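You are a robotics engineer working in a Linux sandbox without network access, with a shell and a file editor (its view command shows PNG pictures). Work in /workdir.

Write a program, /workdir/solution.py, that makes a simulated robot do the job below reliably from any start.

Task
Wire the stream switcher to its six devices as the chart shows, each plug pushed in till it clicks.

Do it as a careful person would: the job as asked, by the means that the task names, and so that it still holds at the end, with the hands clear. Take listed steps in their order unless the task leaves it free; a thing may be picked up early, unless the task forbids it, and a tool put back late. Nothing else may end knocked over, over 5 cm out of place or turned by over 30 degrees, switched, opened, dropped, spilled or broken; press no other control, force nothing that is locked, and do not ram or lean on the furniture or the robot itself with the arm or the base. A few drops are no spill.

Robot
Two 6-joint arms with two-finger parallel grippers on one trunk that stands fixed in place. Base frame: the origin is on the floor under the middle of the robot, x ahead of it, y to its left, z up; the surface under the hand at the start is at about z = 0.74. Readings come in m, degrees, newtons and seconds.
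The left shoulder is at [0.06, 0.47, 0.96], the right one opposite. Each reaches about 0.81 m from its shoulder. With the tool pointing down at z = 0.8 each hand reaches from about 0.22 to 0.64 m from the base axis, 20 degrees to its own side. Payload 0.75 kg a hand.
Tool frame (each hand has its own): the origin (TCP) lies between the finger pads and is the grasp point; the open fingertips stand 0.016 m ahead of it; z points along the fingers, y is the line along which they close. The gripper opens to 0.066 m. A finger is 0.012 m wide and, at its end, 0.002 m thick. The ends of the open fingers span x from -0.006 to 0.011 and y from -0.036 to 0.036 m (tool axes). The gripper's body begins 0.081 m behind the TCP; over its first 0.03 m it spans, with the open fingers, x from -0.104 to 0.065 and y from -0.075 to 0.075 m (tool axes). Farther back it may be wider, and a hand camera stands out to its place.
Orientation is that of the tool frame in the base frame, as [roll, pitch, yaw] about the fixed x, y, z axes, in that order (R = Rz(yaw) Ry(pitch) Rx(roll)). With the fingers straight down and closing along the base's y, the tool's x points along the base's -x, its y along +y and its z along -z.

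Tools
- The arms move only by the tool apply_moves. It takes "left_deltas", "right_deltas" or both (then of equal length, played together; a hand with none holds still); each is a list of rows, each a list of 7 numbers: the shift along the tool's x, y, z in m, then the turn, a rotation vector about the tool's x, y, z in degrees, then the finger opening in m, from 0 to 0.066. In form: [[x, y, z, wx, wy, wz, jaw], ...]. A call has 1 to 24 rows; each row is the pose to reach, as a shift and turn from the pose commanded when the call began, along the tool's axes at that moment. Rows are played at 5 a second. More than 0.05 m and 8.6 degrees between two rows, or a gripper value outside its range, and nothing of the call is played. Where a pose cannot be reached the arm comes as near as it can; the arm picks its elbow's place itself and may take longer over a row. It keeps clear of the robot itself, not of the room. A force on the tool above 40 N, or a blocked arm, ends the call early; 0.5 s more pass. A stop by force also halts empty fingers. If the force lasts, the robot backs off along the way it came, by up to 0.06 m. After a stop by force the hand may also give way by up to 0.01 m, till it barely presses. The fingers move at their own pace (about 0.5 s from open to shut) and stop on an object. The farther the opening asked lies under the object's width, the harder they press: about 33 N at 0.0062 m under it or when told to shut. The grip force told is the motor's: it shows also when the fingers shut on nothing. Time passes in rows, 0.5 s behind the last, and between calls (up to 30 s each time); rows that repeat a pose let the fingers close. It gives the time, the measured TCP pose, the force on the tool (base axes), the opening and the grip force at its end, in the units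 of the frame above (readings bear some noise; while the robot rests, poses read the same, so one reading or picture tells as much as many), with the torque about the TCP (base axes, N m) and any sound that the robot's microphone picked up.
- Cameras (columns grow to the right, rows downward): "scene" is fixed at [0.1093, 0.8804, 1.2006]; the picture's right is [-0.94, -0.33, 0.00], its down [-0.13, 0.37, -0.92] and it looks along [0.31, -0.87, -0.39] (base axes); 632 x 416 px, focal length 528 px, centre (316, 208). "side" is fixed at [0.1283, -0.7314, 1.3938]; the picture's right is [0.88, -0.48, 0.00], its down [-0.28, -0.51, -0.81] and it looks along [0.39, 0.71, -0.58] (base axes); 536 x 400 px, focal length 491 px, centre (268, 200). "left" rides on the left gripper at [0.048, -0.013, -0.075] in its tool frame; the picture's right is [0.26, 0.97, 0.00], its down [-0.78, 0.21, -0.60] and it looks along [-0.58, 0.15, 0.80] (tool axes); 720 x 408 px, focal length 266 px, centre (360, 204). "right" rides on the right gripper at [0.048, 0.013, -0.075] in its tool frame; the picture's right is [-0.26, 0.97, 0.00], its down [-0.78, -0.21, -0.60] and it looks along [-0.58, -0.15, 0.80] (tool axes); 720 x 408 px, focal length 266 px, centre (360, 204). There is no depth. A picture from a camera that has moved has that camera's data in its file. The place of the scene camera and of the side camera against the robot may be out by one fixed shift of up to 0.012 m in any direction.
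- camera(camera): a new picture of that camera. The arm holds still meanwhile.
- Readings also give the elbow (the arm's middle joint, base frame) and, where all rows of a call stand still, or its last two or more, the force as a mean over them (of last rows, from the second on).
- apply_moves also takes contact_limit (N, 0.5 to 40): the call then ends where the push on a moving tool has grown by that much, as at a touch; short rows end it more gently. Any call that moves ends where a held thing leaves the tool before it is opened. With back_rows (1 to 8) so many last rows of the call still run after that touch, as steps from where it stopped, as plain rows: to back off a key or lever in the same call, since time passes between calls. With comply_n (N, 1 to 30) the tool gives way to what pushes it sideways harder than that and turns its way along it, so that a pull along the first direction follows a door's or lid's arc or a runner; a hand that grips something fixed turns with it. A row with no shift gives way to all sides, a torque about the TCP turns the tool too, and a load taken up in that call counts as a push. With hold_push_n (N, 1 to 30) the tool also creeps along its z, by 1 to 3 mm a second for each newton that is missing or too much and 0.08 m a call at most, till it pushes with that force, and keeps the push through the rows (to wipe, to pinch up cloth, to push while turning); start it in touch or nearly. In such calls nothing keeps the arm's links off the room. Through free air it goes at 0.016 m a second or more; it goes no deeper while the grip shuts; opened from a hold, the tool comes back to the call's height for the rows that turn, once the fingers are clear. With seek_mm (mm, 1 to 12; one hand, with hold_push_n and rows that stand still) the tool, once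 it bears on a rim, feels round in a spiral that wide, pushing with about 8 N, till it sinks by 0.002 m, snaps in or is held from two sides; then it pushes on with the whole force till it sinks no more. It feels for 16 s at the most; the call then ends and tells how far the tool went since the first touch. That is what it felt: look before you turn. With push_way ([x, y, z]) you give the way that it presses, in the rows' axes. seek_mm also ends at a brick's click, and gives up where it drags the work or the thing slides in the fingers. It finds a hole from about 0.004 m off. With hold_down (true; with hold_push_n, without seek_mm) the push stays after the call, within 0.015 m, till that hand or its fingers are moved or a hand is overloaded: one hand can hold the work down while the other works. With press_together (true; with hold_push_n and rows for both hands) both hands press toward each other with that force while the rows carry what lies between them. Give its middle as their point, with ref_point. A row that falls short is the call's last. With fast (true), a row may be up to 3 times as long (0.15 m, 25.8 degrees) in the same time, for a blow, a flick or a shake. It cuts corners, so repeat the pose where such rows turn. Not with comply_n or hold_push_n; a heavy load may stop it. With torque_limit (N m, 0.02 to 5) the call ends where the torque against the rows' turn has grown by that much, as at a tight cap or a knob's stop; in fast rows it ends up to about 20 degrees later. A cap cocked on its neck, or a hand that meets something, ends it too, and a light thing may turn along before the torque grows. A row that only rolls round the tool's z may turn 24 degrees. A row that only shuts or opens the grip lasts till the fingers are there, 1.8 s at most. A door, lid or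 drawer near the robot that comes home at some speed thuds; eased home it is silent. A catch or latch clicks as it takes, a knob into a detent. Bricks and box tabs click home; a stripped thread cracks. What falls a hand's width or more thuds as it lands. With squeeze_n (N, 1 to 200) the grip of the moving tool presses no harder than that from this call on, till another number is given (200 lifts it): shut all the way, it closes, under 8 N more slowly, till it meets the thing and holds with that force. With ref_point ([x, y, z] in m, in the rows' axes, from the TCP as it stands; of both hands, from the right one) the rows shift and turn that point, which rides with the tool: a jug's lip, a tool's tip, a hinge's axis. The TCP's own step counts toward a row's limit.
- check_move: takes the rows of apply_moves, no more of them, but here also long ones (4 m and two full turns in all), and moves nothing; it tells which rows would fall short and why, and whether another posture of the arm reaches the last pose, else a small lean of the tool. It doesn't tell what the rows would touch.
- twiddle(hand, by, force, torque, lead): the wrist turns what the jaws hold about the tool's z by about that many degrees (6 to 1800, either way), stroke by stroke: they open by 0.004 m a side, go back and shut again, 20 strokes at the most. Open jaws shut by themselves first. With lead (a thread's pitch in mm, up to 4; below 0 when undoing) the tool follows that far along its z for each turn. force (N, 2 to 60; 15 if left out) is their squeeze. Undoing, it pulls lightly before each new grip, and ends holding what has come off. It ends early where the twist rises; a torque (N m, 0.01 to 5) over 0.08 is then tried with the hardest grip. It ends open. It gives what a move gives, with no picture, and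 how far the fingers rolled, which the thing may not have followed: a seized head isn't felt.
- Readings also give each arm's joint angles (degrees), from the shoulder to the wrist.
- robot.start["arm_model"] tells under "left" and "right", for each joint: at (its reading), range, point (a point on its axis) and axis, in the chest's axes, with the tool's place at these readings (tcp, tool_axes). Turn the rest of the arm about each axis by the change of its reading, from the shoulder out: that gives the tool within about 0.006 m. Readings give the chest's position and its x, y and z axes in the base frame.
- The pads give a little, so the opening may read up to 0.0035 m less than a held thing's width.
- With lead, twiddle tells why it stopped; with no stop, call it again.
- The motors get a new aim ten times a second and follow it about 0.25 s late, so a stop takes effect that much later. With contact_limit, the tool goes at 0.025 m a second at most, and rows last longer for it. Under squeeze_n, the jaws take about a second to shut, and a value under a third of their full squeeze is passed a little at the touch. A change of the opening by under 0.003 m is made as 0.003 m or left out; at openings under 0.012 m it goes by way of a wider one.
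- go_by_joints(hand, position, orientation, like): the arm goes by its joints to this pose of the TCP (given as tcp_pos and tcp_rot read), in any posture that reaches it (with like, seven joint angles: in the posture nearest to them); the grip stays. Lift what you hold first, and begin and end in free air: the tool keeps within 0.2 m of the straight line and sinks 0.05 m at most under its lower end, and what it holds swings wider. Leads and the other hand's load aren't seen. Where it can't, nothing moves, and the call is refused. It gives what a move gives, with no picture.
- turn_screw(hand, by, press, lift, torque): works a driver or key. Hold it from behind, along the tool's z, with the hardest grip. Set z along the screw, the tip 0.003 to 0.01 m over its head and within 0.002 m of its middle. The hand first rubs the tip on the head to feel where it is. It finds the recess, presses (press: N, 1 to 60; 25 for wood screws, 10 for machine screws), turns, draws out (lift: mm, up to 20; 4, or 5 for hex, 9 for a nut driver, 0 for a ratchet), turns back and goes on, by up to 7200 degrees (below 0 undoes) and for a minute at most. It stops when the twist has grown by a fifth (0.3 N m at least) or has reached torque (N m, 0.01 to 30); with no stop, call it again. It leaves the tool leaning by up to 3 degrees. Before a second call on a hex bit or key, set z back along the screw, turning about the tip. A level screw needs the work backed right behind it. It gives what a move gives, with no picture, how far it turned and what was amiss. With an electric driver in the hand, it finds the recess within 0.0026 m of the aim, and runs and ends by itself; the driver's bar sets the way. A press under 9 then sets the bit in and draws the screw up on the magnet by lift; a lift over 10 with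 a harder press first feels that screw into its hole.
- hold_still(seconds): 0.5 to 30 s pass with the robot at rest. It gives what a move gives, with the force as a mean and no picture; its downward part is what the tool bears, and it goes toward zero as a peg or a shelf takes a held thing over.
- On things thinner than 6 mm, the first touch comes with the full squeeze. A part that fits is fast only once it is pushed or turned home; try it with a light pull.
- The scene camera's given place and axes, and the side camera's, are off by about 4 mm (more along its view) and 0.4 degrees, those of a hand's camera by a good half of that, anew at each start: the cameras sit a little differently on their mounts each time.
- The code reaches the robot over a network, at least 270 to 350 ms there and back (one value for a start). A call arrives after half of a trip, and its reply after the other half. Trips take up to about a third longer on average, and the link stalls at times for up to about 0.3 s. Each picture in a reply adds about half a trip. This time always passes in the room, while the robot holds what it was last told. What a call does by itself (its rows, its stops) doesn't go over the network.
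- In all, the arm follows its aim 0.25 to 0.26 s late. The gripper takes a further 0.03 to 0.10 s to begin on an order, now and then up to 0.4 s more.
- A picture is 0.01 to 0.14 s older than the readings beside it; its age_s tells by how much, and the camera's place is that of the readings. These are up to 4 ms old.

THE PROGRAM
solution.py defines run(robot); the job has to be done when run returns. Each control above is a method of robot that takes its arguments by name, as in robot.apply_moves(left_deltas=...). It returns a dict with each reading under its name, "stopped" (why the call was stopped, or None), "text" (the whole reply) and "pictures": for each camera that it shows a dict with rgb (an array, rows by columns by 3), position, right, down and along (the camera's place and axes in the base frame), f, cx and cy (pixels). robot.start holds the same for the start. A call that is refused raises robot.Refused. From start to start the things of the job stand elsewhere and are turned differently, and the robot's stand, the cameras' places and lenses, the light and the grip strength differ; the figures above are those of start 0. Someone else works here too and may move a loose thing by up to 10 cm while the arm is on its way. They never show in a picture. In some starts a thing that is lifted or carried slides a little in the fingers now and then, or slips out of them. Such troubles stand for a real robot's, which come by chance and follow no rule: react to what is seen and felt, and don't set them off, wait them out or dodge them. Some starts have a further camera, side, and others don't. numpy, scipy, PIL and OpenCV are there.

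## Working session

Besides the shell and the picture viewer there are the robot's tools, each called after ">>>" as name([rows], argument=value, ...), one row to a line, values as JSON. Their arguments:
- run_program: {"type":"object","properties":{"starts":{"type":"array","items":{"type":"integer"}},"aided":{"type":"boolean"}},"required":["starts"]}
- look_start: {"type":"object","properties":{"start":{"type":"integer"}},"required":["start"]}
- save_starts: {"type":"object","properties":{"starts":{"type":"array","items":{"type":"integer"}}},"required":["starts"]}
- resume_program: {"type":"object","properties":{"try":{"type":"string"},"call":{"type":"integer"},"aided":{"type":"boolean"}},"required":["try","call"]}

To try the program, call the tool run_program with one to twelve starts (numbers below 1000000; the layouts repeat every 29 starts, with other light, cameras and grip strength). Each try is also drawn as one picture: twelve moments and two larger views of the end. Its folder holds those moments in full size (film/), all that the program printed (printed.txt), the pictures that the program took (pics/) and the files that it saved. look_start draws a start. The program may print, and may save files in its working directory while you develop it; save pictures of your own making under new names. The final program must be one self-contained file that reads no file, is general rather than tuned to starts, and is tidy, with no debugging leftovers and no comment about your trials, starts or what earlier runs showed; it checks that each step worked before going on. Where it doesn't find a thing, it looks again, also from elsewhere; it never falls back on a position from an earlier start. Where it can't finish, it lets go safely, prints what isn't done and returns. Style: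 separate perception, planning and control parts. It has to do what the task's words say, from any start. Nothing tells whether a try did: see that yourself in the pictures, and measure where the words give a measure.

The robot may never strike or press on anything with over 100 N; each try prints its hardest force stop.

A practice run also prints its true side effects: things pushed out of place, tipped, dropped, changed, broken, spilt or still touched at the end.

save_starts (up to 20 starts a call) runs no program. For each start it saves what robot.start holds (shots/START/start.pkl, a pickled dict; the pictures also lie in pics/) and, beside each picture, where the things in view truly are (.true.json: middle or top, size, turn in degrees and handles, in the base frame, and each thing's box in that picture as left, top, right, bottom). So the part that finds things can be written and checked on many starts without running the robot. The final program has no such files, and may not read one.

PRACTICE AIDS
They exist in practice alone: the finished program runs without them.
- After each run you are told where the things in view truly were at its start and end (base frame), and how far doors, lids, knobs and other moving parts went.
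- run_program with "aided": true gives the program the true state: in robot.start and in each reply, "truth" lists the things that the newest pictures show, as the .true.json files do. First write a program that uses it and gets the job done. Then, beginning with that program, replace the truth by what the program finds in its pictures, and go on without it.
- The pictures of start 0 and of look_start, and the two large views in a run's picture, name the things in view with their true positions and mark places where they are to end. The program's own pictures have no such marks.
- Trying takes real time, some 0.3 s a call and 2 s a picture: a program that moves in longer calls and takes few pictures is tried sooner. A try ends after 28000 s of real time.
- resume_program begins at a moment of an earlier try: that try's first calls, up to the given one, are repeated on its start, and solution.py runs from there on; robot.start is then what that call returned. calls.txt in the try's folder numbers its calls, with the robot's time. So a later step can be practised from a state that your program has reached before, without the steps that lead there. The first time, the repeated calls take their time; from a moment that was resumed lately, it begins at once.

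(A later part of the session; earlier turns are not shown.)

```bash
cd /workdir; cat src/p5*.py
```

```text
# ---------------------------------------------------------------- perception: plugs
# A plug's state is its shift and turn about the middle of its body, and the blur (pixels) by
# which it looks thicker than it is. Its pose is in the base frame or, while held, in the tool's.

MIDDLE = frame((-17 * MM, 0, 0))
UNITS = np.array([MM, MM, MM, DEG, DEG, DEG, 1])
GUESSED = UNITS * [8, 8, 2.5, 4, 5, 15, 0.3]
LYING_FLAT = UNITS * [5, 5, 0.6, 1, 1.2, 8, 0.3]
ROLLED = UNITS * [5, 5, 1.5, 10, 5, 8, 0.3]
NEW_VIEW = UNITS * [2, 2, 0.8, 1, 1, 3, 0.3]
GRASPED_FLAT = UNITS * [3, 0.6, 0.4, 1.2, 0.8, 1.5, 0.3]
GRASPED = UNITS * [3, 0.6, 1.5, 1.2, 4, 1.5, 0.3]
IN_SOCKET = UNITS * [4, 1, 0.5, 1, 1, 2, 0.3]
ASKEW_IN_SOCKET = UNITS * [4, 4, 0.5, 8, 3, 6, 0.3]
STEADY = UNITS * [0.12, 0.15, 0.12, 0.4, 0.4, 0.4, 0.3]
PUSHED_BACK = UNITS * [3, 0.1, 0.05, 0.1, 0.1, 0.1, 0.3]
TIPPED = UNITS * [0.4, 0.15, 0.4, 0.4, 8, 0.4, 0.3]
SLID = UNITS * [4, 0.3, 3, 1, 5, 1, 0.2]

# share: how much of its outline a picture bears out; seen: how much is in view; engaged: its tip is in a socket.
Plug = namedtuple("Plug", "colour pose doubt blur share seen engaged", defaults=(np.zeros((7, 7)), 0, 0, 0, False))


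def middle_of(plug):
    return (plug.pose @ MIDDLE)[:3, 3]


def tip_of(plug):
    return plug.pose @ frame((tip_length(plug.colour), 0, 0))


def shifted(plug, pose):
    """A plug carried over into another frame."""
    return plug._replace(pose=pose @ plug.pose)


def lying(colour, x, y, heading):
    return Plug(colour, level((x, y, TABLE + CHART[colour].body[2] * MM / 2), heading))


def flattened(plug):
    return lying(plug.colour, *plug.pose[:2, 3], heading_of(plug.pose))


def seated(plug):
    """A plug set level at the height of the sockets."""
    return Plug(plug.colour, level((*plug.pose[:2, 3], SOCKET_HEIGHT), heading_of(plug.pose)), engaged=True)


def rolled(plug, roll):
    """A plug that rests on one of its long edges."""
    pose = flattened(plug).pose @ frame(turn=(roll, 0, 0))
    return Plug(plug.colour, raised(pose, TABLE - place(pose, plug_pieces(plug.colour)[0])[:, 2].min()))


def reversed_plug(plug):
    return Plug(plug.colour, flattened(plug).pose @ MIDDLE @ level((0, 0, 0), np.pi) @ inverse(MIDDLE))


def is_sunk(plug):
    """Whether a pose would put a plug into the table."""
    return place(plug.pose, plug_pieces(plug.colour)[0])[:, 2].min() < TABLE - 2.5 * MM


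def squared(plug):
    """A plug in the tool's frame, set square between the pads."""
    (x, _, z), axis = middle_of(plug), plug.pose[:3, 0]
    pose = frame((x, 0, z)) @ inverse(leaning(np.arctan2(axis[2], -axis[0]))) @ inverse(MIDDLE)
    return Plug(plug.colour, pose, engaged=plug.engaged)


def plug_edges(sight, tone, hidden, plug, pose, reach):
    body, boot, tip = plug_pieces(plug.colour)
    neck, beyond = sight.outline(boot, pose, 2.5), hidden | sight.cover([body], pose, 2)
    sides = neck[0][:, 0] > boot[:, 0].min() + MM
    edges = [sight.edges(tone, sight.outline(body, pose, 2.5), hidden | sight.cover([boot], pose, 2), reach),
             sight.edges(tone, [part[sides] for part in neck], beyond, reach)]
    if tip_length(plug.colour) > 0.02 and not plug.engaged:
        point = sight.outline(tip, pose, 1)
        end = point[0][:, 0] > tip_length(plug.colour) - 2 * MM
        edges.append(sight.edges(sight.grey, [part[end] for part in point], beyond, min(reach, 5), 0))
    return join(edges)


def fit_plug(sight, camera, plug, drift, reaches=(8, 5, 3, 2), pitch=0.0):
    """Refine a plug that may have drifted by so much; it is given in the same frame as the camera."""
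    tone, hidden = sight.tone(plug.colour), sight.hidden | sight.other_leads(plug.colour)
    seen_from = inverse(camera) @ plug.pose @ MIDDLE
    per_pixel = length(seen_from[:3, 3]) / sight.focal / (np.array(CHART[plug.colour].body) * MM / 2)

    def poses_of(state):
        return [seen_from @ twist(state) @ np.diag([*(1 + state[6] * per_pixel), 1]) @ inverse(MIDDLE)]

    prior = Estimate(np.r_[np.zeros(6), plug.blur], plug.doubt + np.diag(drift ** 2))
    (state, doubt), [(good, expected)] = fit_edges(
        sight, prior, poses_of, lambda poses, reach: [plug_edges(sight, tone, hidden, plug, poses[0], reach)],
        reaches, prior.value + [0, 0, 0, 0, pitch, 0, 0])
    pose = seen_from @ twist(state) @ inverse(MIDDLE)
    pixels = sight.outline(plug_pieces(plug.colour)[0], pose)[1]
    seen = sight.shows(pixels, hidden).sum() / max(len(pixels), 1)
    return Plug(plug.colour, camera @ pose, doubt, state[6], good / max(expected, 1), seen, plug.engaged)


def preferred(likely, others, margin):
    """The best of the likely fits, unless another one is better by a margin."""
    best = max(likely, key=merit)
    return max([best] + [other for other in others if merit(other) > merit(best) + margin], key=merit)


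def fit_resting(sight, camera, plug):
    """A plug seen again from nearer; on the table it most likely lies flat."""
    plug = plug._replace(blur=0)
    fits = [fit_plug(sight, camera, plug, NEW_VIEW), fit_plug(sight, camera, plug, GUESSED, (16, 10, 6, 3, 2))]
    if plug.engaged:
        return preferred(fits[:1], fits[1:], 0.1)
    flat = [fit_plug(sight, camera, flattened(plug), LYING_FLAT, reaches)
            for reaches in ((7, 4, 3, 2), (14, 9, 5, 3, 2))]
    best = preferred(flat, [fit for fit in fits if not is_sunk(fit)], 0.08)
    _, width, height = CHART[plug.colour].body
    rolls = () if best.share > 0.88 else (0, 30, -30) if width == height else (0, 30, -30, 60, -60, 90)
    fits = [fit_plug(sight, camera, rolled(plug, roll * DEG), ROLLED, (10, 6, 4, 3, 2)) for roll in rolls]
    return preferred([best], [fit for fit in fits if not is_sunk(fit)], 0.12)


def fit_grasped(sight, mount, tool, plug):
    """A plug just taken, in the tool's frame; it may have lain flat or with one end up."""
    reaches, seen = (10, 6, 4, 3, 2), squared(shifted(plug, inverse(tool)))
    fits = [fit_plug(sight, mount, seen, GRASPED, reaches, pitch * DEG) for pitch in (0, 6, -6)]
    if middle_of(plug)[2] - middle_of(flattened(plug))[2] > 2 * MM or abs(plug.pose[2, 0]) > 4 * DEG:
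        return preferred(fits[:1], fits[1:], 0.05)
    seen = squared(shifted(flattened(plug), inverse(tool)))
    flat = [fit_plug(sight, mount, seen, GRASPED_FLAT, reaches[first:]) for first in (0, 2)]
    return preferred(flat, [fit for fit in fits if not is_sunk(shifted(fit, tool))], 0.12)


def is_slip(mount, first, second):
    """Whether a held plug can have moved so, and visibly; along the camera's view, little can be seen."""
    ends = [(0, 0, 0), (-BODY * MM, 0, 0)]
    before, after = (place(plug.pose, ends) - mount[:3, 3] for plug in (first, second))
    across = (length(np.cross(after, before)) / length(before)).max()
    return 0.6 * MM < across < 5.5 * MM and length(untwist(inverse(first.pose) @ second.pose)[3:]) < 10 * DEG


def fit_held(sight, mount, grasped):
    """The held plug as it was grasped, unless the picture shows that it has slid; also tells whether it has."""
    grasped = grasped._replace(doubt=np.zeros((7, 7)))
    steady = fit_plug(sight, mount, grasped, STEADY * (0.1 if grasped.engaged else 1) ** (UNITS < 1), (4, 3, 2))
    if steady.share > 0.85:
        return steady, False
    tipped = [(TIPPED, (7, 4, 3, 2), pitch) for pitch in (0, 6, -6)]
    if grasped.engaged:
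        trials = [([(PUSHED_BACK, (7, 4, 3, 2), 0)], 0.17), (tipped, 0.35)]
    else:
        trials = [(tipped, 0.17), ([(SLID, (7, 4, 3, 2), 0), (SLID, (20, 13, 8, 4, 3, 2), 0)], 0.17)]
    best = steady
    for trial, margin in trials:
        fits = [fit_plug(sight, mount, grasped, drift, reaches, pitch * DEG) for drift, reaches, pitch in trial]
        best = preferred([best], [fit for fit in fits if fit.share > 0.75 and is_slip(mount, grasped, fit)], margin)
    return best, best is not steady


def lies_over(sight, mount, plug):
    """Whether another lead lies on a held plug between the fingers or before them; glare looks like a white one."""
    _, width, height = CHART[plug.colour].body
    top = np.vstack([section((width - 2, 0), x) for x in (-1, -18)]) + [0, 0, height * MM / 2]
    top, rear = (sight.cover([face], inverse(mount) @ plug.pose, 0) > sight.hidden
                 for face in (top, section((width - 4, height - 4), -BODY)))
    coloured = cv2.erode(sight.other_leads(plug.colour), disc(7))
    pale = (sight.likeness("white") > 0.5) & (plug.colour != "white")
    return coloured[top].sum() > 20 or min(pale[top].sum(), pale[rear].sum()) > 40


def seat_of(survey, sight, box, colour):
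    """The plug in a socket as a picture shows it, or None; and whether the socket is seen to be open."""
    camera, socket = survey.camera(sight), survey.socket(box, colour)
    guesses = [Plug(colour, socket @ frame((-gap, 0, 0)), engaged=True)
               for gap in np.arange(0, tip_length(colour), 4 * MM)]
    plug = preferred([fit_plug(sight, camera, guess, IN_SOCKET, (5, 3, 2)) for guess in guesses],
                     [fit_plug(sight, camera, guess, ASKEW_IN_SOCKET, (14, 8, 5, 3, 2)) for guess in guesses], 0.12)
    pose = inverse(camera) @ socket
    hole = sight.edges(sight.grey, sight.outline(section(CHART[colour].socket, -0.3), pose, 1.5), sight.hidden, 2, -1)
    found = plug.share > 0.7 and plug.seen > 0.5
    return plug if found else None, not found and sight.agreement(hole, pose) > max(0.75 * hole.expected, 5)


def refind_by_plug(survey, sight, box, colour):
    """Look for a box that has been pulled away by the plug that sticks in it; tells whether it was found."""
    camera, fingers = survey.camera(sight), sight.hidden
    plan = Plan(sight, camera, fingers, lambda ys: survey.fronts(ys) + 0.03, (SOCKET_HEIGHT, SOCKET_HEIGHT))
    for _, guess in plan.plug_guesses(colour, plan.likeness(colour)):
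        plug = fit_plug(sight, camera, seated(guess), LYING_FLAT)
        moves = survey.moves_to(box, colour, *plug.pose[:2, 3], (heading_of(plug.pose), survey.part(box)[2]))
        sight.hidden = fingers | sight.other_leads(None) | sight.cover(plug_pieces(colour), inverse(camera) @ plug.pose, 4)
        found = plug.share > 0.75 and survey.follow(sight, box, moves, (3 * MM, 3 * MM, 6 * DEG), 0.85)
        sight.hidden = fingers
        if found:
            return True
    return False


class Plan:
    """The table in one picture, as seen from straight above; rows run along x, columns along y."""

    CELL = 1.5 * MM
    CORNER = np.array([0.14, -0.72])
    SHAPE = (320, 960)
    # The plan's height at the boxes and away from them: for leads that lie loose, and for plugged-in ones.
    FLAT, HANGING = (TABLE + 8 * MM, TABLE + 8 * MM), (SOCKET_HEIGHT, TABLE + 8 * MM)

    def __init__(self, sight, camera, hidden, fronts, heights):
        cells = self.CORNER + np.moveaxis(np.indices(self.SHAPE), 0, -1) * self.CELL
        before = fronts(cells[0, :, 1]) - cells[..., 0]
        points = place(inverse(camera), np.dstack([cells, np.interp(before, (0.05, 0.13), heights)]))
        self.sight, self.pixels = sight, sight.project(points)
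        self.shown = sight.shows(self.pixels, hidden) & (points[..., 2] > 0.03)
        self.seen = self.shown & (length(points) < 0.42) & (before > 0)

    @classmethod
    def cells(cls, points):
        """Columns and rows of points on the table."""
        return ((points[..., :2] - cls.CORNER) / cls.CELL)[..., ::-1] + 0.5

    def likeness(self, colour):
        likeness = sample(self.sight.likeness(colour), self.pixels) * self.seen
        if colour not in HUES:
            grey = sample(self.sight.grey, self.pixels)
            bare = np.float32(likeness > 0.7)
            filled = np.where(bare, grey, cv2.blur(grey * bare, (31, 31)) / (cv2.blur(bare, (31, 31)) + 1e-6))
            ground = cv2.medianBlur(np.uint8(np.clip(filled, 0, 255)), 41)
            likeness *= np.clip((grey / (ground + 5.0) - 1.08) / 0.17, 0, 1)
        return likeness

    def plug_guesses(self, colour, likeness):
        """Scores and plugs for the thick patches of a colour that have a cord at one end only."""
        size = CHART[colour].body
        thick = cv2.morphologyEx(likeness, cv2.MORPH_OPEN, disc(5))
        along, across = np.meshgrid(np.arange(-size[0] - 24, 14, 1.5), np.arange(-19.5, 20, 1.5))
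        body = (along > -size[0]) & (along < 0) & (abs(across) < size[1] / 2)
        cord = (along < -size[0] - 3) & (abs(across) < 3)
        clear = ((abs(across) > size[1] / 2 + 4) & (abs(across) < size[1] / 2 + 9) & (along < 0)
                 | (along > 5) & (abs(across) < size[1] / 2))
        headings = np.arange(-18, 18) * 10 * DEG
        ways = np.c_[np.cos(headings), np.sin(headings)][:, None]
        sides = ways[..., ::-1] * [-1, 1]
        parts = [(image, MM * (ways * along[part, None] + sides * across[part, None]), weight)
                 for image, part, weight in ((thick, body, 1), (likeness, cord, 0.5), (likeness, clear, -1))]
        patches, guesses = cv2.blur(thick, (7, 7)), []
        while patches.max() > 0.35 and len(guesses) < 6:
            row, column = np.unravel_index(patches.argmax(), self.SHAPE)
            cv2.circle(patches, (int(column), int(row)), 9, 0, -1)
            trials = []
            for ahead, aside in product(range(3, size[0], 3), (-3, 0, 3)):
                fronts = self.CORNER + self.CELL * np.array([row, column]) + MM * (ahead * ways + aside * sides)
                score = sum(weight * sample(image, self.cells(fronts + offsets)).mean(1)
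                            for image, offsets, weight in parts)
                trials.append((score.max(), *fronts[score.argmax(), 0], headings[score.argmax()]))
            guesses.append(max(trials))
        return [(score, lying(colour, *spot)) for score, *spot in guesses if score > 0.4]

    def shows_way(self, plug, likeness):
        """Whether a plug's cord is seen, or else that none leaves its front: a metal tip looks like a cord's start."""
        cord = taken(likeness, plug, np.arange(-BODY - 30, -BODY - 12) * MM, np.arange(-12, 13) * MM)
        return cord.sum() > 25 or taken(np.float32(self.shown), plug, np.arange(12, 25) * MM, [0]).mean() > 0.5


def taken(plan, plug, along, across):
    """What a plan holds on a grid in a plug's frame."""
    grid = np.dstack([*np.meshgrid(along, across), np.zeros((len(across), len(along)))])
    return sample(plan, Plan.cells(place(flattened(plug).pose, grid)))


class Table:
    """What lies on the table: the loose plugs of each lead and the cords."""

    def __init__(self, survey):
        self.survey = survey
        self.loose = {colour: [] for colour in CHART}
        self.fresh = []
        self.cords = {colour: np.zeros(Plan.SHAPE, np.float32) for colour in CHART}

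    def plugs(self):
        return sum(self.loose.values(), [])

    def open_sockets(self, colour):
        """The boxes that still want a plug of this lead, from left to right."""
        boxes = [box for box in ("switcher", CHART[colour].device)
                 if box in self.survey.known and (box, colour) not in self.survey.filled]
        return sorted(boxes, key=lambda box: -self.survey.socket(box, colour)[1, 3])

    def wanted(self, colour):
        """How many plugs of a lead are in no socket."""
        return 2 - sum(lead == colour for _, lead in self.survey.filled)

    def is_fresh(self, plug):
        return any(plug is other for other in self.fresh)

    def forget(self, plug):
        self.loose[plug.colour] = [other for other in self.loose[plug.colour] if other is not plug]

    def update(self, sight):
        """Take in a picture from above."""
        camera, hidden = self.survey.camera(sight), sight.hidden | self.survey.filled_mask(sight)

        def cover(plugs, parts=slice(None)):
            pieces = [place(plug.pose, piece) for plug in plugs for piece in plug_pieces(plug.colour)[parts]]
            return sight.cover(pieces, inverse(camera), 3)

        flat, hanging = (Plan(sight, camera, hidden, self.survey.fronts, kind) for kind in (Plan.FLAT, Plan.HANGING))
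        tips = np.zeros_like(hidden)
        for colour in (*HUES, "white"):
            wanted = self.wanted(colour)
            plan = flat if wanted else hanging
            likeness = plan.likeness(colour)
            found = find_plugs(sight, camera, plan, colour, likeness)[:wanted] if wanted else []
            self.merge(colour, found, plan, wanted)
            tips |= cover(found, slice(2, 3))
            explained = cover(found) | tips * (colour == "white")
            self.cords[colour][plan.seen] = (likeness * (1 - sample(explained, plan.pixels)))[plan.seen]

    def merge(self, colour, found, plan, wanted):
        """Put newly found plugs in the place of those that the picture should have shown."""
        kept = []
        for old in self.loose[colour]:
            twin = next((new for new in found if length(middle_of(new) - middle_of(old)) < 0.015), None)
            outline = plan.cells(place(old.pose, plug_pieces(colour)[0]))[None]
            if twin is None and sample(np.float32(plan.seen), outline).mean() < 0.9:
                kept.append(old)
            elif twin is not None and self.is_fresh(old) and merit(old) > merit(twin):
                found = [old if new is twin else new for new in found]
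        self.fresh += found
        self.loose[colour] = sorted(found + kept, key=lambda plug: -merit(plug) - 0.2 * self.is_fresh(plug))[:wanted]

    def obstacles(self, plug, own_cord=True):
        """Plan of the cords and of all plugs but one; those in sockets stand high and count as wider."""
        obstacles = np.max([cords for colour, cords in self.cords.items() if own_cord or colour != plug.colour], 0)
        pieces = [place(other.pose, piece) for other in self.plugs() if other is not plug
                  for piece in plug_pieces(other.colour)]
        for box, colour in self.survey.filled:
            outline = np.vstack([section((CHART[colour].body[1] + 12, 0), x) for x in (0, -BODY - 4)])
            pieces.append(place(self.survey.socket(box, colour), np.vstack([outline, section((12, 0), -BODY - 3 * BOOT)])))
        for piece in pieces:
            cv2.fillConvexPoly(obstacles, cv2.convexHull(np.int32(Plan.cells(piece))), 1.5)
        return obstacles


def merit(plug):
    return plug.share * (0.5 + 0.5 * plug.seen)


def find_plugs(sight, camera, plan, colour, likeness):
    """The plugs of one colour that lie on the table in a picture, the surest first."""
    fits = [(score, fit_plug(sight, camera, guess, GUESSED)) for score, guess in plan.plug_guesses(colour, likeness)]
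    plugs = []
    for score, plug in sorted(fits, key=lambda fit: -fit[0] - merit(fit[1])):
        if (plug.share > 0.6 and plug.seen > 0.55 and score + merit(plug) > 1.35 and plan.shows_way(plug, likeness)
                and all(length(middle_of(plug) - middle_of(other)) > 0.012 for other in plugs)):
            plugs.append(plug)
    return plugs
```

```bash
cd /workdir; cat src/p6*.py
```

```text
# ---------------------------------------------------------------- planning: grips

Grip = namedtuple("Grip", "hand lean back")

PINCH = MM * np.array([3.5, 0, 11])
FINGER_END = MM * np.array([8.4, 0, 16.5])
HAND_BODY = np.array(list(product(np.linspace(-0.104, 0.065, 8), (-0.075, 0, 0.075), (-0.081,))))
FINGER_FRONTS = MM * np.array([(x, side * y, z) for x, y, z in ((-2.5, 15, 17), (-11, 23, -3), (-20, 30, -23))
                               for side in (1, -1)])
LEANS = np.arange(10, 47, 3) * DEG
BEST_LEAN = 31 * DEG
# Distances from a plug's front at which it can be held, with what each costs.
BACKS = {18 * MM: 0, 24 * MM: 0.7, 12 * MM: 1, 28 * MM: 2}
GRIPS = [Grip(*grip) for grip in product(HANDS, LEANS, BACKS)]
CORD_GRIPS = [Grip(hand, lean * DEG, 0) for hand, lean in product(HANDS, (25, 10, 0, 40))]
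CARRY_HEIGHT = TABLE + 55 * MM


def tool_at(x, y, z, lean=0.0, heading=0.0):
    return level((x, y, z), heading) @ leaning(lean)


def grip_pose(colour, grip):
    """The tool in the frame of a plug that it holds, with its fingers ending just over the plug's underside."""
    turn = leaning(grip.lean)
    height = -CHART[colour].body[2] * MM / 2 + 1.5 * MM - place(turn, FINGER_END)[2]
    return frame((-grip.back - place(turn, PINCH)[0], 0, height)) @ turn


def hover_pose(pose, distance):
    return pose @ frame((0, 0, -distance))


def reach_margin(survey, hand, pose):
    """How far the joints are from their limits and the wrist from turning over; below 0 if out of reach."""
    chain = survey.chains[hand]
    joints, miss = survey.joints_for(hand, pose, chain.posture(pose))
    if miss > 0.5 * MM or abs(joints[5]) > 155 * DEG:
        return -1.0
    return min(chain.slack(joints), joints[4] - 10 * DEG, joints[3] + 110 * DEG, 55 * DEG - joints[3])


def within_reach(survey, hand, start, goal, margin=0.0):
    """The last pose in reach on the way from one pose to another."""
    poses = reversed(between(start, goal, 0.008))
    return next((pose for pose in poses if reach_margin(survey, hand, pose) > margin), start)


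def is_clear(survey, pose):
    """Whether the hand stays over the table, the plugged-in leads and the boxes, and its fingers before the boxes."""
    body, fingers = place(pose, HAND_BODY), place(pose, FINGER_FRONTS)
    behind = body[:, 0] - survey.fronts(body[:, 1])
    heights = np.select([behind > 0.025, behind > -0.008, behind > -0.06], [0.13, 0.058, 0.035], 0.015)
    return (body[:, 2] > TABLE + heights).all() and (fingers[:, 0] < survey.fronts(fingers[:, 1]) - 2 * MM).all()


def pose_cost(survey, hand, pose):
    margin = reach_margin(survey, hand, pose) if is_clear(survey, pose) else -1
    return np.inf if margin < 0 else 3 * max(0, 1 - margin / (6 * DEG)) ** 2


def grip_cost(grip):
    return BACKS.get(grip.back, 0) + ((grip.lean - BEST_LEAN) / (14 * DEG)) ** 2


def pick_cost(survey, plug, grip):
    pose = flattened(plug).pose @ grip_pose(plug.colour, grip)
    cost = pose_cost(survey, grip.hand, pose)
    return cost if np.isinf(cost) else max(cost, pose_cost(survey, grip.hand, hover_pose(pose, 0.05)))


def taking_pose(survey, grip, plug):
    """The pose at which the fingers meet a plug: level or, if it rests askew, as far askew as the hand can follow."""
    if plug.engaged:
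        return seated(plug).pose
    flat, hold = flattened(plug), grip_pose(plug.colour, grip)
    rise = middle_of(plug)[2] - middle_of(flat)[2]
    pose = raised(flat.pose, rise * (rise > 2 * MM))
    tilt = untwist(inverse(pose) @ plug.pose)[3:5]
    if length(tilt) > 6 * DEG and plug.share > 0.85:
        ends = FINGER_END + np.outer((1, -1), (0, body_width(plug.colour) / 2 + 5 * MM, 0))
        for share in (1, 0.8, 0.6, 0.4, 0.2):
            askew = pose @ MIDDLE @ frame(turn=np.r_[share * tilt, 0]) @ inverse(MIDDLE)
            askew = raised(askew, max(0, TABLE + MM - place(askew @ hold, ends)[:, 2].min()))
            if pose_cost(survey, grip.hand, askew @ hold) < 2:
                return askew
    return pose


def finite(costs):
    return {key: cost for key, cost in costs.items() if np.isfinite(cost)}


def plugging_costs(survey, box, colour):
    """The grips with which a plug can be pushed home in a box that may yet slide back, with their costs."""
    costs = {}
    for grip in GRIPS:
        home, before, behind = (survey.socket(box, colour) @ frame((x, 0, 0)) @ grip_pose(colour, grip)
                                for x in (0, -0.05, 0.015))
        cost = pose_cost(survey, grip.hand, home)
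        if np.isfinite(cost):
            costs[grip] = (cost + grip_cost(grip) + pose_cost(survey, grip.hand, before)
                           + 2 * np.clip(1 - reach_margin(survey, grip.hand, behind) / (3 * DEG), 0, 3))
    return finite(costs)


def finger_room(obstacles, others, plug, back, width):
    """The cost of what lies in the fingers' way or would be shut in between them, and the best gap to leave."""
    along = np.arange(-12, 7) * MM - back
    shut_in = taken(others, plug, along[4:-2], np.arange(MM - width / 2, width / 2, MM)).sum() / 9
    options = []
    for gap, cost in ((7 * MM, 0), (4 * MM, 0.3), (2 * MM, 1)):
        strip = width / 2 + np.arange(1.5 * MM, gap + 3.5 * MM, MM)
        options.append((cost + shut_in + taken(obstacles, plug, along, np.r_[strip, -strip]).sum() / 12, gap))
    return min(options)


def crowding(obstacles, plug):
    """The cost of laying a plug down where other things lie."""
    along = np.arange(-(BODY + BOOT) * MM, tip_length(plug.colour), 2 * MM)
    return 30 * taken(obstacles, plug, along, np.arange(-24, 25, 2) * MM).mean()


def pull_distance(obstacles, plug, back):
    """How far a plug has to be drawn back to come out from under the cords that cross it."""
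    along = np.arange(-back, tip_length(plug.colour), MM)
    crossed = taken(obstacles, plug, along, np.arange(-3, 4) * MM).mean(0) > 0.4
    return along[-1] - along[crossed][0] + 5 * MM if crossed.sum() > 2 else 0.0


def cord_places(cords, plug):
    """Places where a plug's cord is seen, from its boot on, each with its distance from the plug's front."""
    distance, turns = (BODY + BOOT - 1) * MM, np.arange(-40, 41, 8) * DEG
    here = Plug(plug.colour, flattened(plug).pose @ frame((-distance, 0, 0)))
    places, unseen = [(distance, here)], 0
    while distance < 0.14 and unseen < 3:
        options = [Plug(plug.colour, here.pose @ level((0, 0, 0), turn) @ frame((-0.01, 0, 0))) for turn in turns]
        scores = [taken(cords, option, np.arange(-3, 7) * MM, np.arange(-2, 3) * MM).mean() for option in options]
        best = np.argmax(scores - 0.2 * abs(turns))
        here, distance = options[best], distance + 0.01
        if scores[best] > 0.4:
            places.append((distance, here))
        else:
            unseen += 1
    return places


def view_pose(survey, hand, x, y, height, lean=0.0, heading=0.0):
    """A pose for looking or, if it is out of reach, the nearest one on the way to it."""
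    easy = tool_at(0.36, SIDE[hand] * max(0.27, SIDE[hand] * y), TABLE + height)
    return within_reach(survey, hand, easy, tool_at(x, y, TABLE + height, lean, heading), 2 * DEG)


def view_over(survey, hand, x, y, height=0.17, lean=0.0):
    """A pose from which the hand's camera looks down on a place."""
    x = np.clip(x - 0.05, 0.26, survey.part("switcher")[0] - 0.12 + 0.14 * lean)
    return view_pose(survey, hand, x, y, height, lean)


# ---------------------------------------------------------------- planning: where the leads go

# A plug is taken with a grip, with a gap beside it, drawn back by a pull and brought to a box or a spot.
# With a grip for cords, plug and spot stand for the pinched place on a cord and for where it is dragged.
Step = namedtuple("Step", "plug grip gap pull box spot")


def cord_path(survey, colour):
    """Points (x, y) along which a lead will lie once both its plugs are in."""
    sockets = [survey.socket(box, colour) for box in ("switcher", CHART[colour].device)]
    first, second = (place(socket, np.outer(np.linspace(0, -BODY - BOOT, 6), (MM, 0, 0)))[:, :2] for socket in sockets)
    chord, share = second[-1] - first[-1], np.linspace(0, 1, 50)[:, None]
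    depth = np.sqrt(3 / 16 * max((CORD * MM) ** 2 - chord @ chord, 0))
    return np.vstack([first, first[-1] + share * chord - 4 * share * (1 - share) * [depth, 0], second])


def is_within(path, plug):
    return path[:, 1].min() < middle_of(plug)[1] < path[:, 1].max()


def is_endangered(path, plug, margin=0.0):
    """Whether a lead that comes to lie along a path would cover a plug or sweep over it."""
    points = place(plug.pose, np.outer(np.linspace(-BODY * MM, tip_length(plug.colour), 6), (1, 0, 0)))[:, :2]
    if length(points[:, None] - path).min() < body_width(plug.colour) / 2 + 0.014 + margin:
        return True
    bow = path[6:-6][np.argsort(path[6:-6, 1])]
    return is_within(path, plug) and points[0, 0] < np.interp(points[0, 1], bow[:, 1], bow[:, 0])


def lead_order(table, colours):
    """The order of some leads in which the fewest loose plugs get under cords, least of all taut ones."""
    harm = {}
    for first, later in permutations(colours, 2):
        path = cord_path(table.survey, first)
        tautness = np.ptp(path[:, 1]) / (CORD * MM)
        harm[first, later] = sum(is_endangered(path, plug) + is_within(path, plug) * (0.2 + 4 * tautness ** 4)
                                 for plug in table.loose[later]) + 10 * (table.wanted(later) < table.wanted(first))
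    return min(permutations(colours), key=lambda order: sum(harm[pair] for pair in combinations(order, 2)))


def moves_of(table, colour):
    """A lead's loose plugs with their boxes, in the best order: short ways first, and none past the other plug."""
    plugs = sorted(table.loose[colour], key=lambda plug: -middle_of(plug)[1])

    def cost(move):
        start, end = middle_of(move[0])[1], table.survey.socket(move[1], colour)[1, 3]
        return abs(end - start) + any((middle_of(plug)[1] - start) * (end - middle_of(plug)[1]) > 0 for plug in plugs)

    boxes = table.open_sockets(colour)
    return sorted((zip if len(plugs) == len(boxes) else product)(plugs, boxes), key=cost)


class Handling:
    """Works out how one loose plug can be taken, and where it can be laid down."""

    def __init__(self, table, plug, history=()):
        """The history lists the grips used on this lead so far, each with what came of it."""
        self.table, self.survey, self.plug = table, table.survey, plug
        self.recent = [outcome for _, outcome in history[-2:]]
        self.others, obstacles = table.obstacles(plug, own_cord=False), table.obstacles(plug)
        self.rooms = {back: finger_room(obstacles, self.others, plug, back, body_width(plug.colour)) for back in BACKS}
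        failed = [grip for grip, outcome in history if outcome in ("missed", "failed")]
        self.picks = finite({grip: pick_cost(self.survey, plug, grip) + self.rooms[grip.back][0]
                             + sum(0.9 for old in failed if old.back == grip.back and abs(old.lean - grip.lean) < 4 * DEG)
                             for grip in GRIPS})

    def step(self, grip, box=None, spot=None):
        pull = pull_distance(self.others, self.plug, grip.back)
        return Step(self.plug, grip, self.rooms[grip.back][1], pull, box, spot)

    def drag(self, dearest):
        """The step that draws the plug into the open by its cord, unless it costs more than so much."""
        pinches = []
        for distance, here in cord_places(self.table.cords[self.plug.colour], self.plug):
            room, gap = finger_room(self.others, self.others, here, 0, CORD_WIDTH * MM)
            cost = room + 15 * (distance - 0.04) + max(0, abs(heading_of(here.pose)) - 1)
            pinches += [(cost + pick_cost(self.survey, here, grip) + grip_cost(grip) / 8, distance, here, grip, gap)
                        for grip in CORD_GRIPS if cost < dearest]
        for cost, distance, here, grip, gap in sorted(pinches, key=lambda pinch: pinch[0])[:12]:
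            spot = self.drag_end(here, distance, grip) if cost < dearest else None
            if spot:
                return Step(here, grip, gap, 0, None, spot)
        return None

    def drag_end(self, here, distance, grip):
        """Where a pinched cord is best drawn to, so that its plug trails into a free place."""
        colour, heading, ends = here.colour, heading_of(here.pose), []
        fixed = [place(self.survey.socket(*socket), (-(BODY + BOOT) * MM, 0, 0))
                 for socket in self.survey.filled if socket[1] == colour]
        for way, pull in product(np.arange(-75, 76, 15) * DEG, (0.045, 0.07, 0.095)):
            x, y, _ = end = place(level(here.pose[:3, 3], way), (-pull, 0, 0))
            spot = lying(colour, x, y, heading + np.clip(way / 2 - heading, -70 * DEG, 70 * DEG))
            if x > self.survey.fronts(y) - 0.22 and all(length(end - point) + distance < 0.39 for point in fixed):
                trailing = Plug(colour, spot.pose @ frame((distance, 0, 0)))
                ends.append((crowding(self.others, trailing) + abs(way) + abs(way - heading) / 2 + 10 * pull, spot))
        ends.sort(key=lambda end: end[0])
        return next((spot for _, spot in ends if pick_cost(self.survey, spot, grip) < 3), None)

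    def to_socket(self, box):
        """The next step toward a socket: into the open, to a spot where a better grip takes over, or straight there."""
        pushes = plugging_costs(self.survey, box, self.plug.colour)
        easiest = min(self.picks.values(), default=np.inf)
        if not self.picks or self.recent != ["dragged"] * 2:
            drag = self.drag(easiest - 4 + 8 * (self.recent == ["missed"] * 2))
            if drag or not self.picks:
                return drag
        direct = {grip: self.picks[grip] + pushes[grip] for grip in self.picks if grip in pushes}
        grip = min(direct, key=direct.get, default=None)
        if pushes and (grip is None or direct[grip] > easiest + min(pushes.values()) + 4 and "laid" not in self.recent):
            return self.relay(box, sorted(pushes, key=pushes.get)[:2]) or grip and self.step(grip, box)
        return grip and self.step(grip, box)

    def relay(self, box, takers):
        """The step to a spot from which one of some grips can take the plug on, even if its cord turns it."""
        side, ends = SIDE[takers[0].hand], [middle_of(self.plug)[1], self.survey.socket(box, self.plug.colour)[1, 3]]
        low, high = min(*ends, 0.03 * side) - 0.05, max(*ends, 0.03 * side) + 0.05
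        spots = [(cost + abs(heading), spot) for heading in (0, 20 * DEG * side)
                 for cost, spot in free_spots(self.table, self.plug, low, high, (0.05, 0.07, 0.09, 0.11, 0.13), heading)
                 if length(middle_of(spot) - middle_of(self.plug)) > 0.02]
        least = min(cost for cost, _ in spots)
        return (self.to_spot([spot for spot in spots if spot[0] < least + 4], takers, 30 * DEG)
                or self.to_spot(spots, takers, 10 * DEG))

    def aside(self, paths):
        """The step to a spot near by that is safe from the first of some paths, and if possible from all."""
        y = middle_of(self.plug)[1]
        others = np.array([middle_of(other)[1] for other in self.table.plugs() if other is not self.plug])
        spots = [(cost + sum(is_endangered(path, spot) for path in paths)
                  + 1.5 * ((others - y) * (spot.pose[1, 3] - others) > 0).sum(), spot)
                 for cost, spot in free_spots(self.table, self.plug, y - 0.084, y + 0.085, (0.015, 0.03, 0.045, 0.06))
                 if not is_endangered(paths[0], spot, 5 * MM)]
        return self.to_spot([spot for spot in spots if spot[0] < 4],
                            [Grip(hand, lean * DEG, 18 * MM) for hand, lean in product(HANDS, (31, 40))])

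    def to_spot(self, spots, takers, turn=0.0):
        """The step to the cheapest of some spots at which one of some grips can take the plug, turned by so much."""
        firsts = sorted(self.picks, key=lambda grip: self.picks[grip] + grip_cost(grip) / 2)
        firsts = [grip for k, grip in enumerate(firsts) if all(grip[:2] != other[:2] for other in firsts[:k])]
        for _, spot in sorted(spots, key=lambda entry: entry[0]):
            if any(self.can_take(spot, grip, turn) for grip in takers):
                for grip in firsts:
                    if pick_cost(self.survey, spot, grip) < 2:
                        return self.step(grip, spot=spot)
        return None

    def can_take(self, spot, grip, turn):
        side, (x, y) = SIDE[grip.hand], spot.pose[:2, 3]
        return all(pick_cost(self.survey, lying(spot.colour, x, y - 0.015 * side, heading_of(spot.pose) + by), grip) < 1.5
                   for by in {turn, -turn})


def free_spots(table, plug, low, high, distances, heading=0.0):
    """Spots between two sideways places, with the tip some distances before the boxes, each with its cost."""
    obstacles, spots = table.obstacles(plug, own_cord=False), []
    for y, distance in product(np.arange(low, high, 0.012), distances):
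        front = table.survey.fronts(y + np.array([-0.03, 0, 0.03])).min()
        spot = lying(plug.colour, front - tip_length(plug.colour) - distance, y, heading)
        cost = crowding(obstacles, spot) + 5 * abs(y - middle_of(plug)[1]) + 8 * abs(distance - np.median(distances))
        spots.append((cost, spot))
    return spots
```

```bash
cd /workdir; cat src/p7*.py
```

```text
# ---------------------------------------------------------------- control: one arm

OPEN = 0.066


class Setback(Exception):
    """A step did not work out; the job goes on from a new look."""


class Caught(Setback):
    """The hand or what it holds cannot move on freely."""


class Stopped(Caught):
    """The robot ended a move early."""


class Arm:
    """Moves one hand to true poses, making up for its readings' errors and its joints' friction."""

    # A joint sags by so much per metre of lever, and sticks till its aim leads it by so much more.
    SAG = np.array([0, 2.15, 2.15, 3, 3.3, 0]) * DEG
    FRICTION = np.array([0.26, 0.69, 0.5, 0.28, 0.18, 0.42]) * DEG
    STIFFNESS = np.array([72, 140, 220, 70, 45, 10])

    def __init__(self, rig, hand):
        self.rig, self.hand, self.survey = rig, hand, rig.survey
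        self.chain = rig.survey.chains[hand]
        self.aim, self.jaw = self.read_pose, self.opening
        self.held = self.grasped = None

    @property
    def joints(self):
        return self.chain.blend(np.radians(self.rig.reply[self.hand + "_joint angles"]), self.read_pose)

    @property
    def read_pose(self):
        return read_pose(self.rig.reply, self.hand)

    @property
    def opening(self):
        return self.rig.reply[self.hand + "_gripper_width"]

    @property
    def force(self):
        return np.array(self.rig.reply[self.hand + "_contact_force"])

    @property
    def pose(self):
        return self.survey.tool(self.hand, self.joints, self.read_pose)

    def joints_for(self, goal, near=None):
        return self.survey.joints_for(self.hand, goal, self.joints if near is None else near)[0]

    def sag(self, joints):
        return self.SAG * self.chain.jacobian(joints)[1][2]

    def relax(self):
        """Note that a stop has made the motors hold the arm where it is."""
        self.aim = self.chain.forward(self.joints + self.sag(self.joints))

    def play(self, aims):
        """Send poses to the motors, 24 at a time."""
        for first in range(0, len(aims), 24):
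            steps = [untwist(inverse(self.aim) @ aim) for aim in aims[first:first + 24]]
            rows = [[*step[:3], *np.degrees(step[3:]), self.jaw] for step in steps]
            reply = self.rig.call("apply_moves", **{self.hand + "_deltas": np.array(rows).tolist()})
            self.aim = aims[first:first + 24][-1]
            short = untwist(inverse(self.aim) @ self.read_pose)
            if reply["stopped"] or "out of reach" in reply["text"] and length(short[:3]) + 0.1 * length(short[3:]) > 0.03:
                self.relax()
                raise Stopped(reply["stopped"] or "out of reach")

    def aim_for(self, target, lead):
        aim = np.clip(target + self.sag(target) + lead, self.chain.low + 0.2 * DEG, self.chain.high - 0.2 * DEG)
        return self.chain.forward(aim)

    def led(self, target, way, lead):
        """The aim that brings the joints to a target when they come to it by a given way."""
        lead = np.where(way > 0.04 * DEG, np.maximum(lead, self.FRICTION), lead)
        lead = np.where(way < -0.04 * DEG, np.minimum(lead, -self.FRICTION), lead)
        return self.aim_for(target, lead)

    def pressing(self, goal, way, force=np.zeros(3), point=np.zeros(3)):
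        """The aim at which the tool, come to a goal along a way, presses with a force at a point of its own."""
        target = self.joints_for(goal)
        turns = target - self.joints_for(frame(-0.01 * way) @ goal, target)
        jacobian = self.chain.jacobian(target)[1]
        torques = jacobian.T @ np.r_[force, np.cross(goal[:3, :3] @ point, force)]
        return self.aim_for(target, self.FRICTION * np.tanh(turns / (0.15 * DEG)) + torques / self.STIFFNESS)

    def move(self, *goals, pace=0.03, jaw=None):
        """Go along straight lines through true poses."""
        self.jaw = self.jaw if jaw is None else jaw
        aims = [self.aim]
        for start, goal in zip([self.pose, *goals], goals):
            joints = self.joints_for(goal, self.chain.posture(goal))
            way = joints - self.joints_for(toward(goal, start, 0.01), joints)
            aims += between(aims[-1], self.led(joints, way, np.zeros(6)), pace)
        self.play(aims[1:])

    def settle(self, goal, along, tolerances, rounds=5):
        """Nudge the hand till its pinch is at its place for a goal, within tolerances along a frame's axes."""
        for done in range(rounds + 1):
            miss = (place(self.pose, PINCH) - place(goal, PINCH)) @ along[:3, :3]
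            if abs(miss / tolerances).max() < 1 + 0.2 * done or done == rounds:
                return abs(miss / tolerances).max()
            joints, target = self.joints, self.joints_for(goal)
            lead = self.chain.solve(self.aim, joints)[0] - joints - self.sag(target)
            lead = np.clip(lead, -2.5 * self.FRICTION, 2.5 * self.FRICTION)
            self.play(between(self.aim, self.led(target, target - joints, lead), 0.012))

    def grip(self, jaw):
        self.jaw = jaw
        self.play([self.aim])

    def anchor(self, goal):
        """Go to a true pose in free air by an absolute order, after which the aim is known for sure."""
        target = self.joints_for(goal, self.chain.posture(goal))
        aim, like = self.chain.forward(target), np.zeros(7)
        like[self.chain.moving] = np.degrees(target)
        angles = Rotation.from_matrix(aim[:3, :3]).as_euler("xyz", degrees=True)
        try:
            reply = self.rig.call("go_by_joints", hand=self.hand, position=aim[:3, 3].tolist(),
                                  orientation=angles.tolist(), like=like.tolist())
        except self.rig.robot.Refused:
            self.move(goal)
            return
        self.aim = aim
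        if reply["stopped"]:
            self.relax()

    def rest(self):
        """Wait, and listen, till the arm has stopped swinging or creeping."""
        for _ in range(4):
            before = self.read_pose
            self.rig.call("hold_still", seconds=0.5)
            if length((self.read_pose - before)[:3, 3]) < 0.3 * MM:
                return

    def still_picture(self):
        for _ in range(3):
            picture = self.rig.call("camera", camera=self.hand)["pictures"][self.hand]
            sight = Sight(self.hand, picture, self.joints, self.opening)
            if length((sight.read_pose - self.read_pose @ self.survey.mounts[self.hand])[:3, 3]) < 1.8 * MM:
                break
            self.rest()
        return sight

    def look(self, box=None, moves=((0, 0, 0),)):
        """Take a picture and learn from it about all boxes, or about one that may have made one of some moves."""
        sight, survey = self.still_picture(), self.survey
        survey.begin(sight)
        fingers = sight.hidden
        if self.held:
            self.held, slid = fit_held(sight, survey.mount(self.hand), self.grasped)
            self.grasped = self.held if slid else self.grasped
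            pose = inverse(survey.mount(self.hand)) @ self.held.pose
            sight.hidden = fingers | sight.cover(plug_pieces(self.held.colour), pose, 4)
        sight.hidden = sight.hidden | sight.other_leads(None) | survey.filled_mask(sight)
        if box:
            travel = np.abs(moves).max()
            share = survey.follow(sight, box, moves, (0.8 * MM + travel / 6, 0.5 * MM + travel / 6, 0.4 * DEG + 5 * travel))
            sight.fits = {box: share if share > 0.85 else survey.refind(sight, box, max(0.88, share + 0.1)) or share}
        else:
            sight.fits = survey.update(sight) if self.hand in survey.locked else {}
        sight.hidden = fingers
        return sight


class Rig:
    """The robot, its newest readings, what it has heard and what is known of the room."""

    def __init__(self, robot):
        self.robot, self.reply = robot, robot.start
        start = robot.start
        mounts = {hand: inverse(read_pose(start, hand)) @ Sight(hand, start["pictures"][hand], None, 0).read_pose
                  for hand in HANDS}
        self.survey = Survey({hand: Chain(start, hand) for hand in HANDS}, mounts)
        self.arms = {hand: Arm(self, hand) for hand in HANDS}
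        self.heard = Counter()

    def call(self, control, **arguments):
        reply = getattr(self.robot, control)(**arguments)
        if "left_tcp_pos" in reply:
            self.reply = reply
        sounds = str(reply.get("heard"))
        self.heard.update(click="snap" in sounds or "click" in sounds, pop="pop" in sounds)
        return reply


def read_pose(reply, hand):
    turn = Rotation.from_euler("xyz", reply[hand + "_tcp_rot"], degrees=True)
    return frame(reply[hand + "_tcp_pos"], turn.as_rotvec())
```

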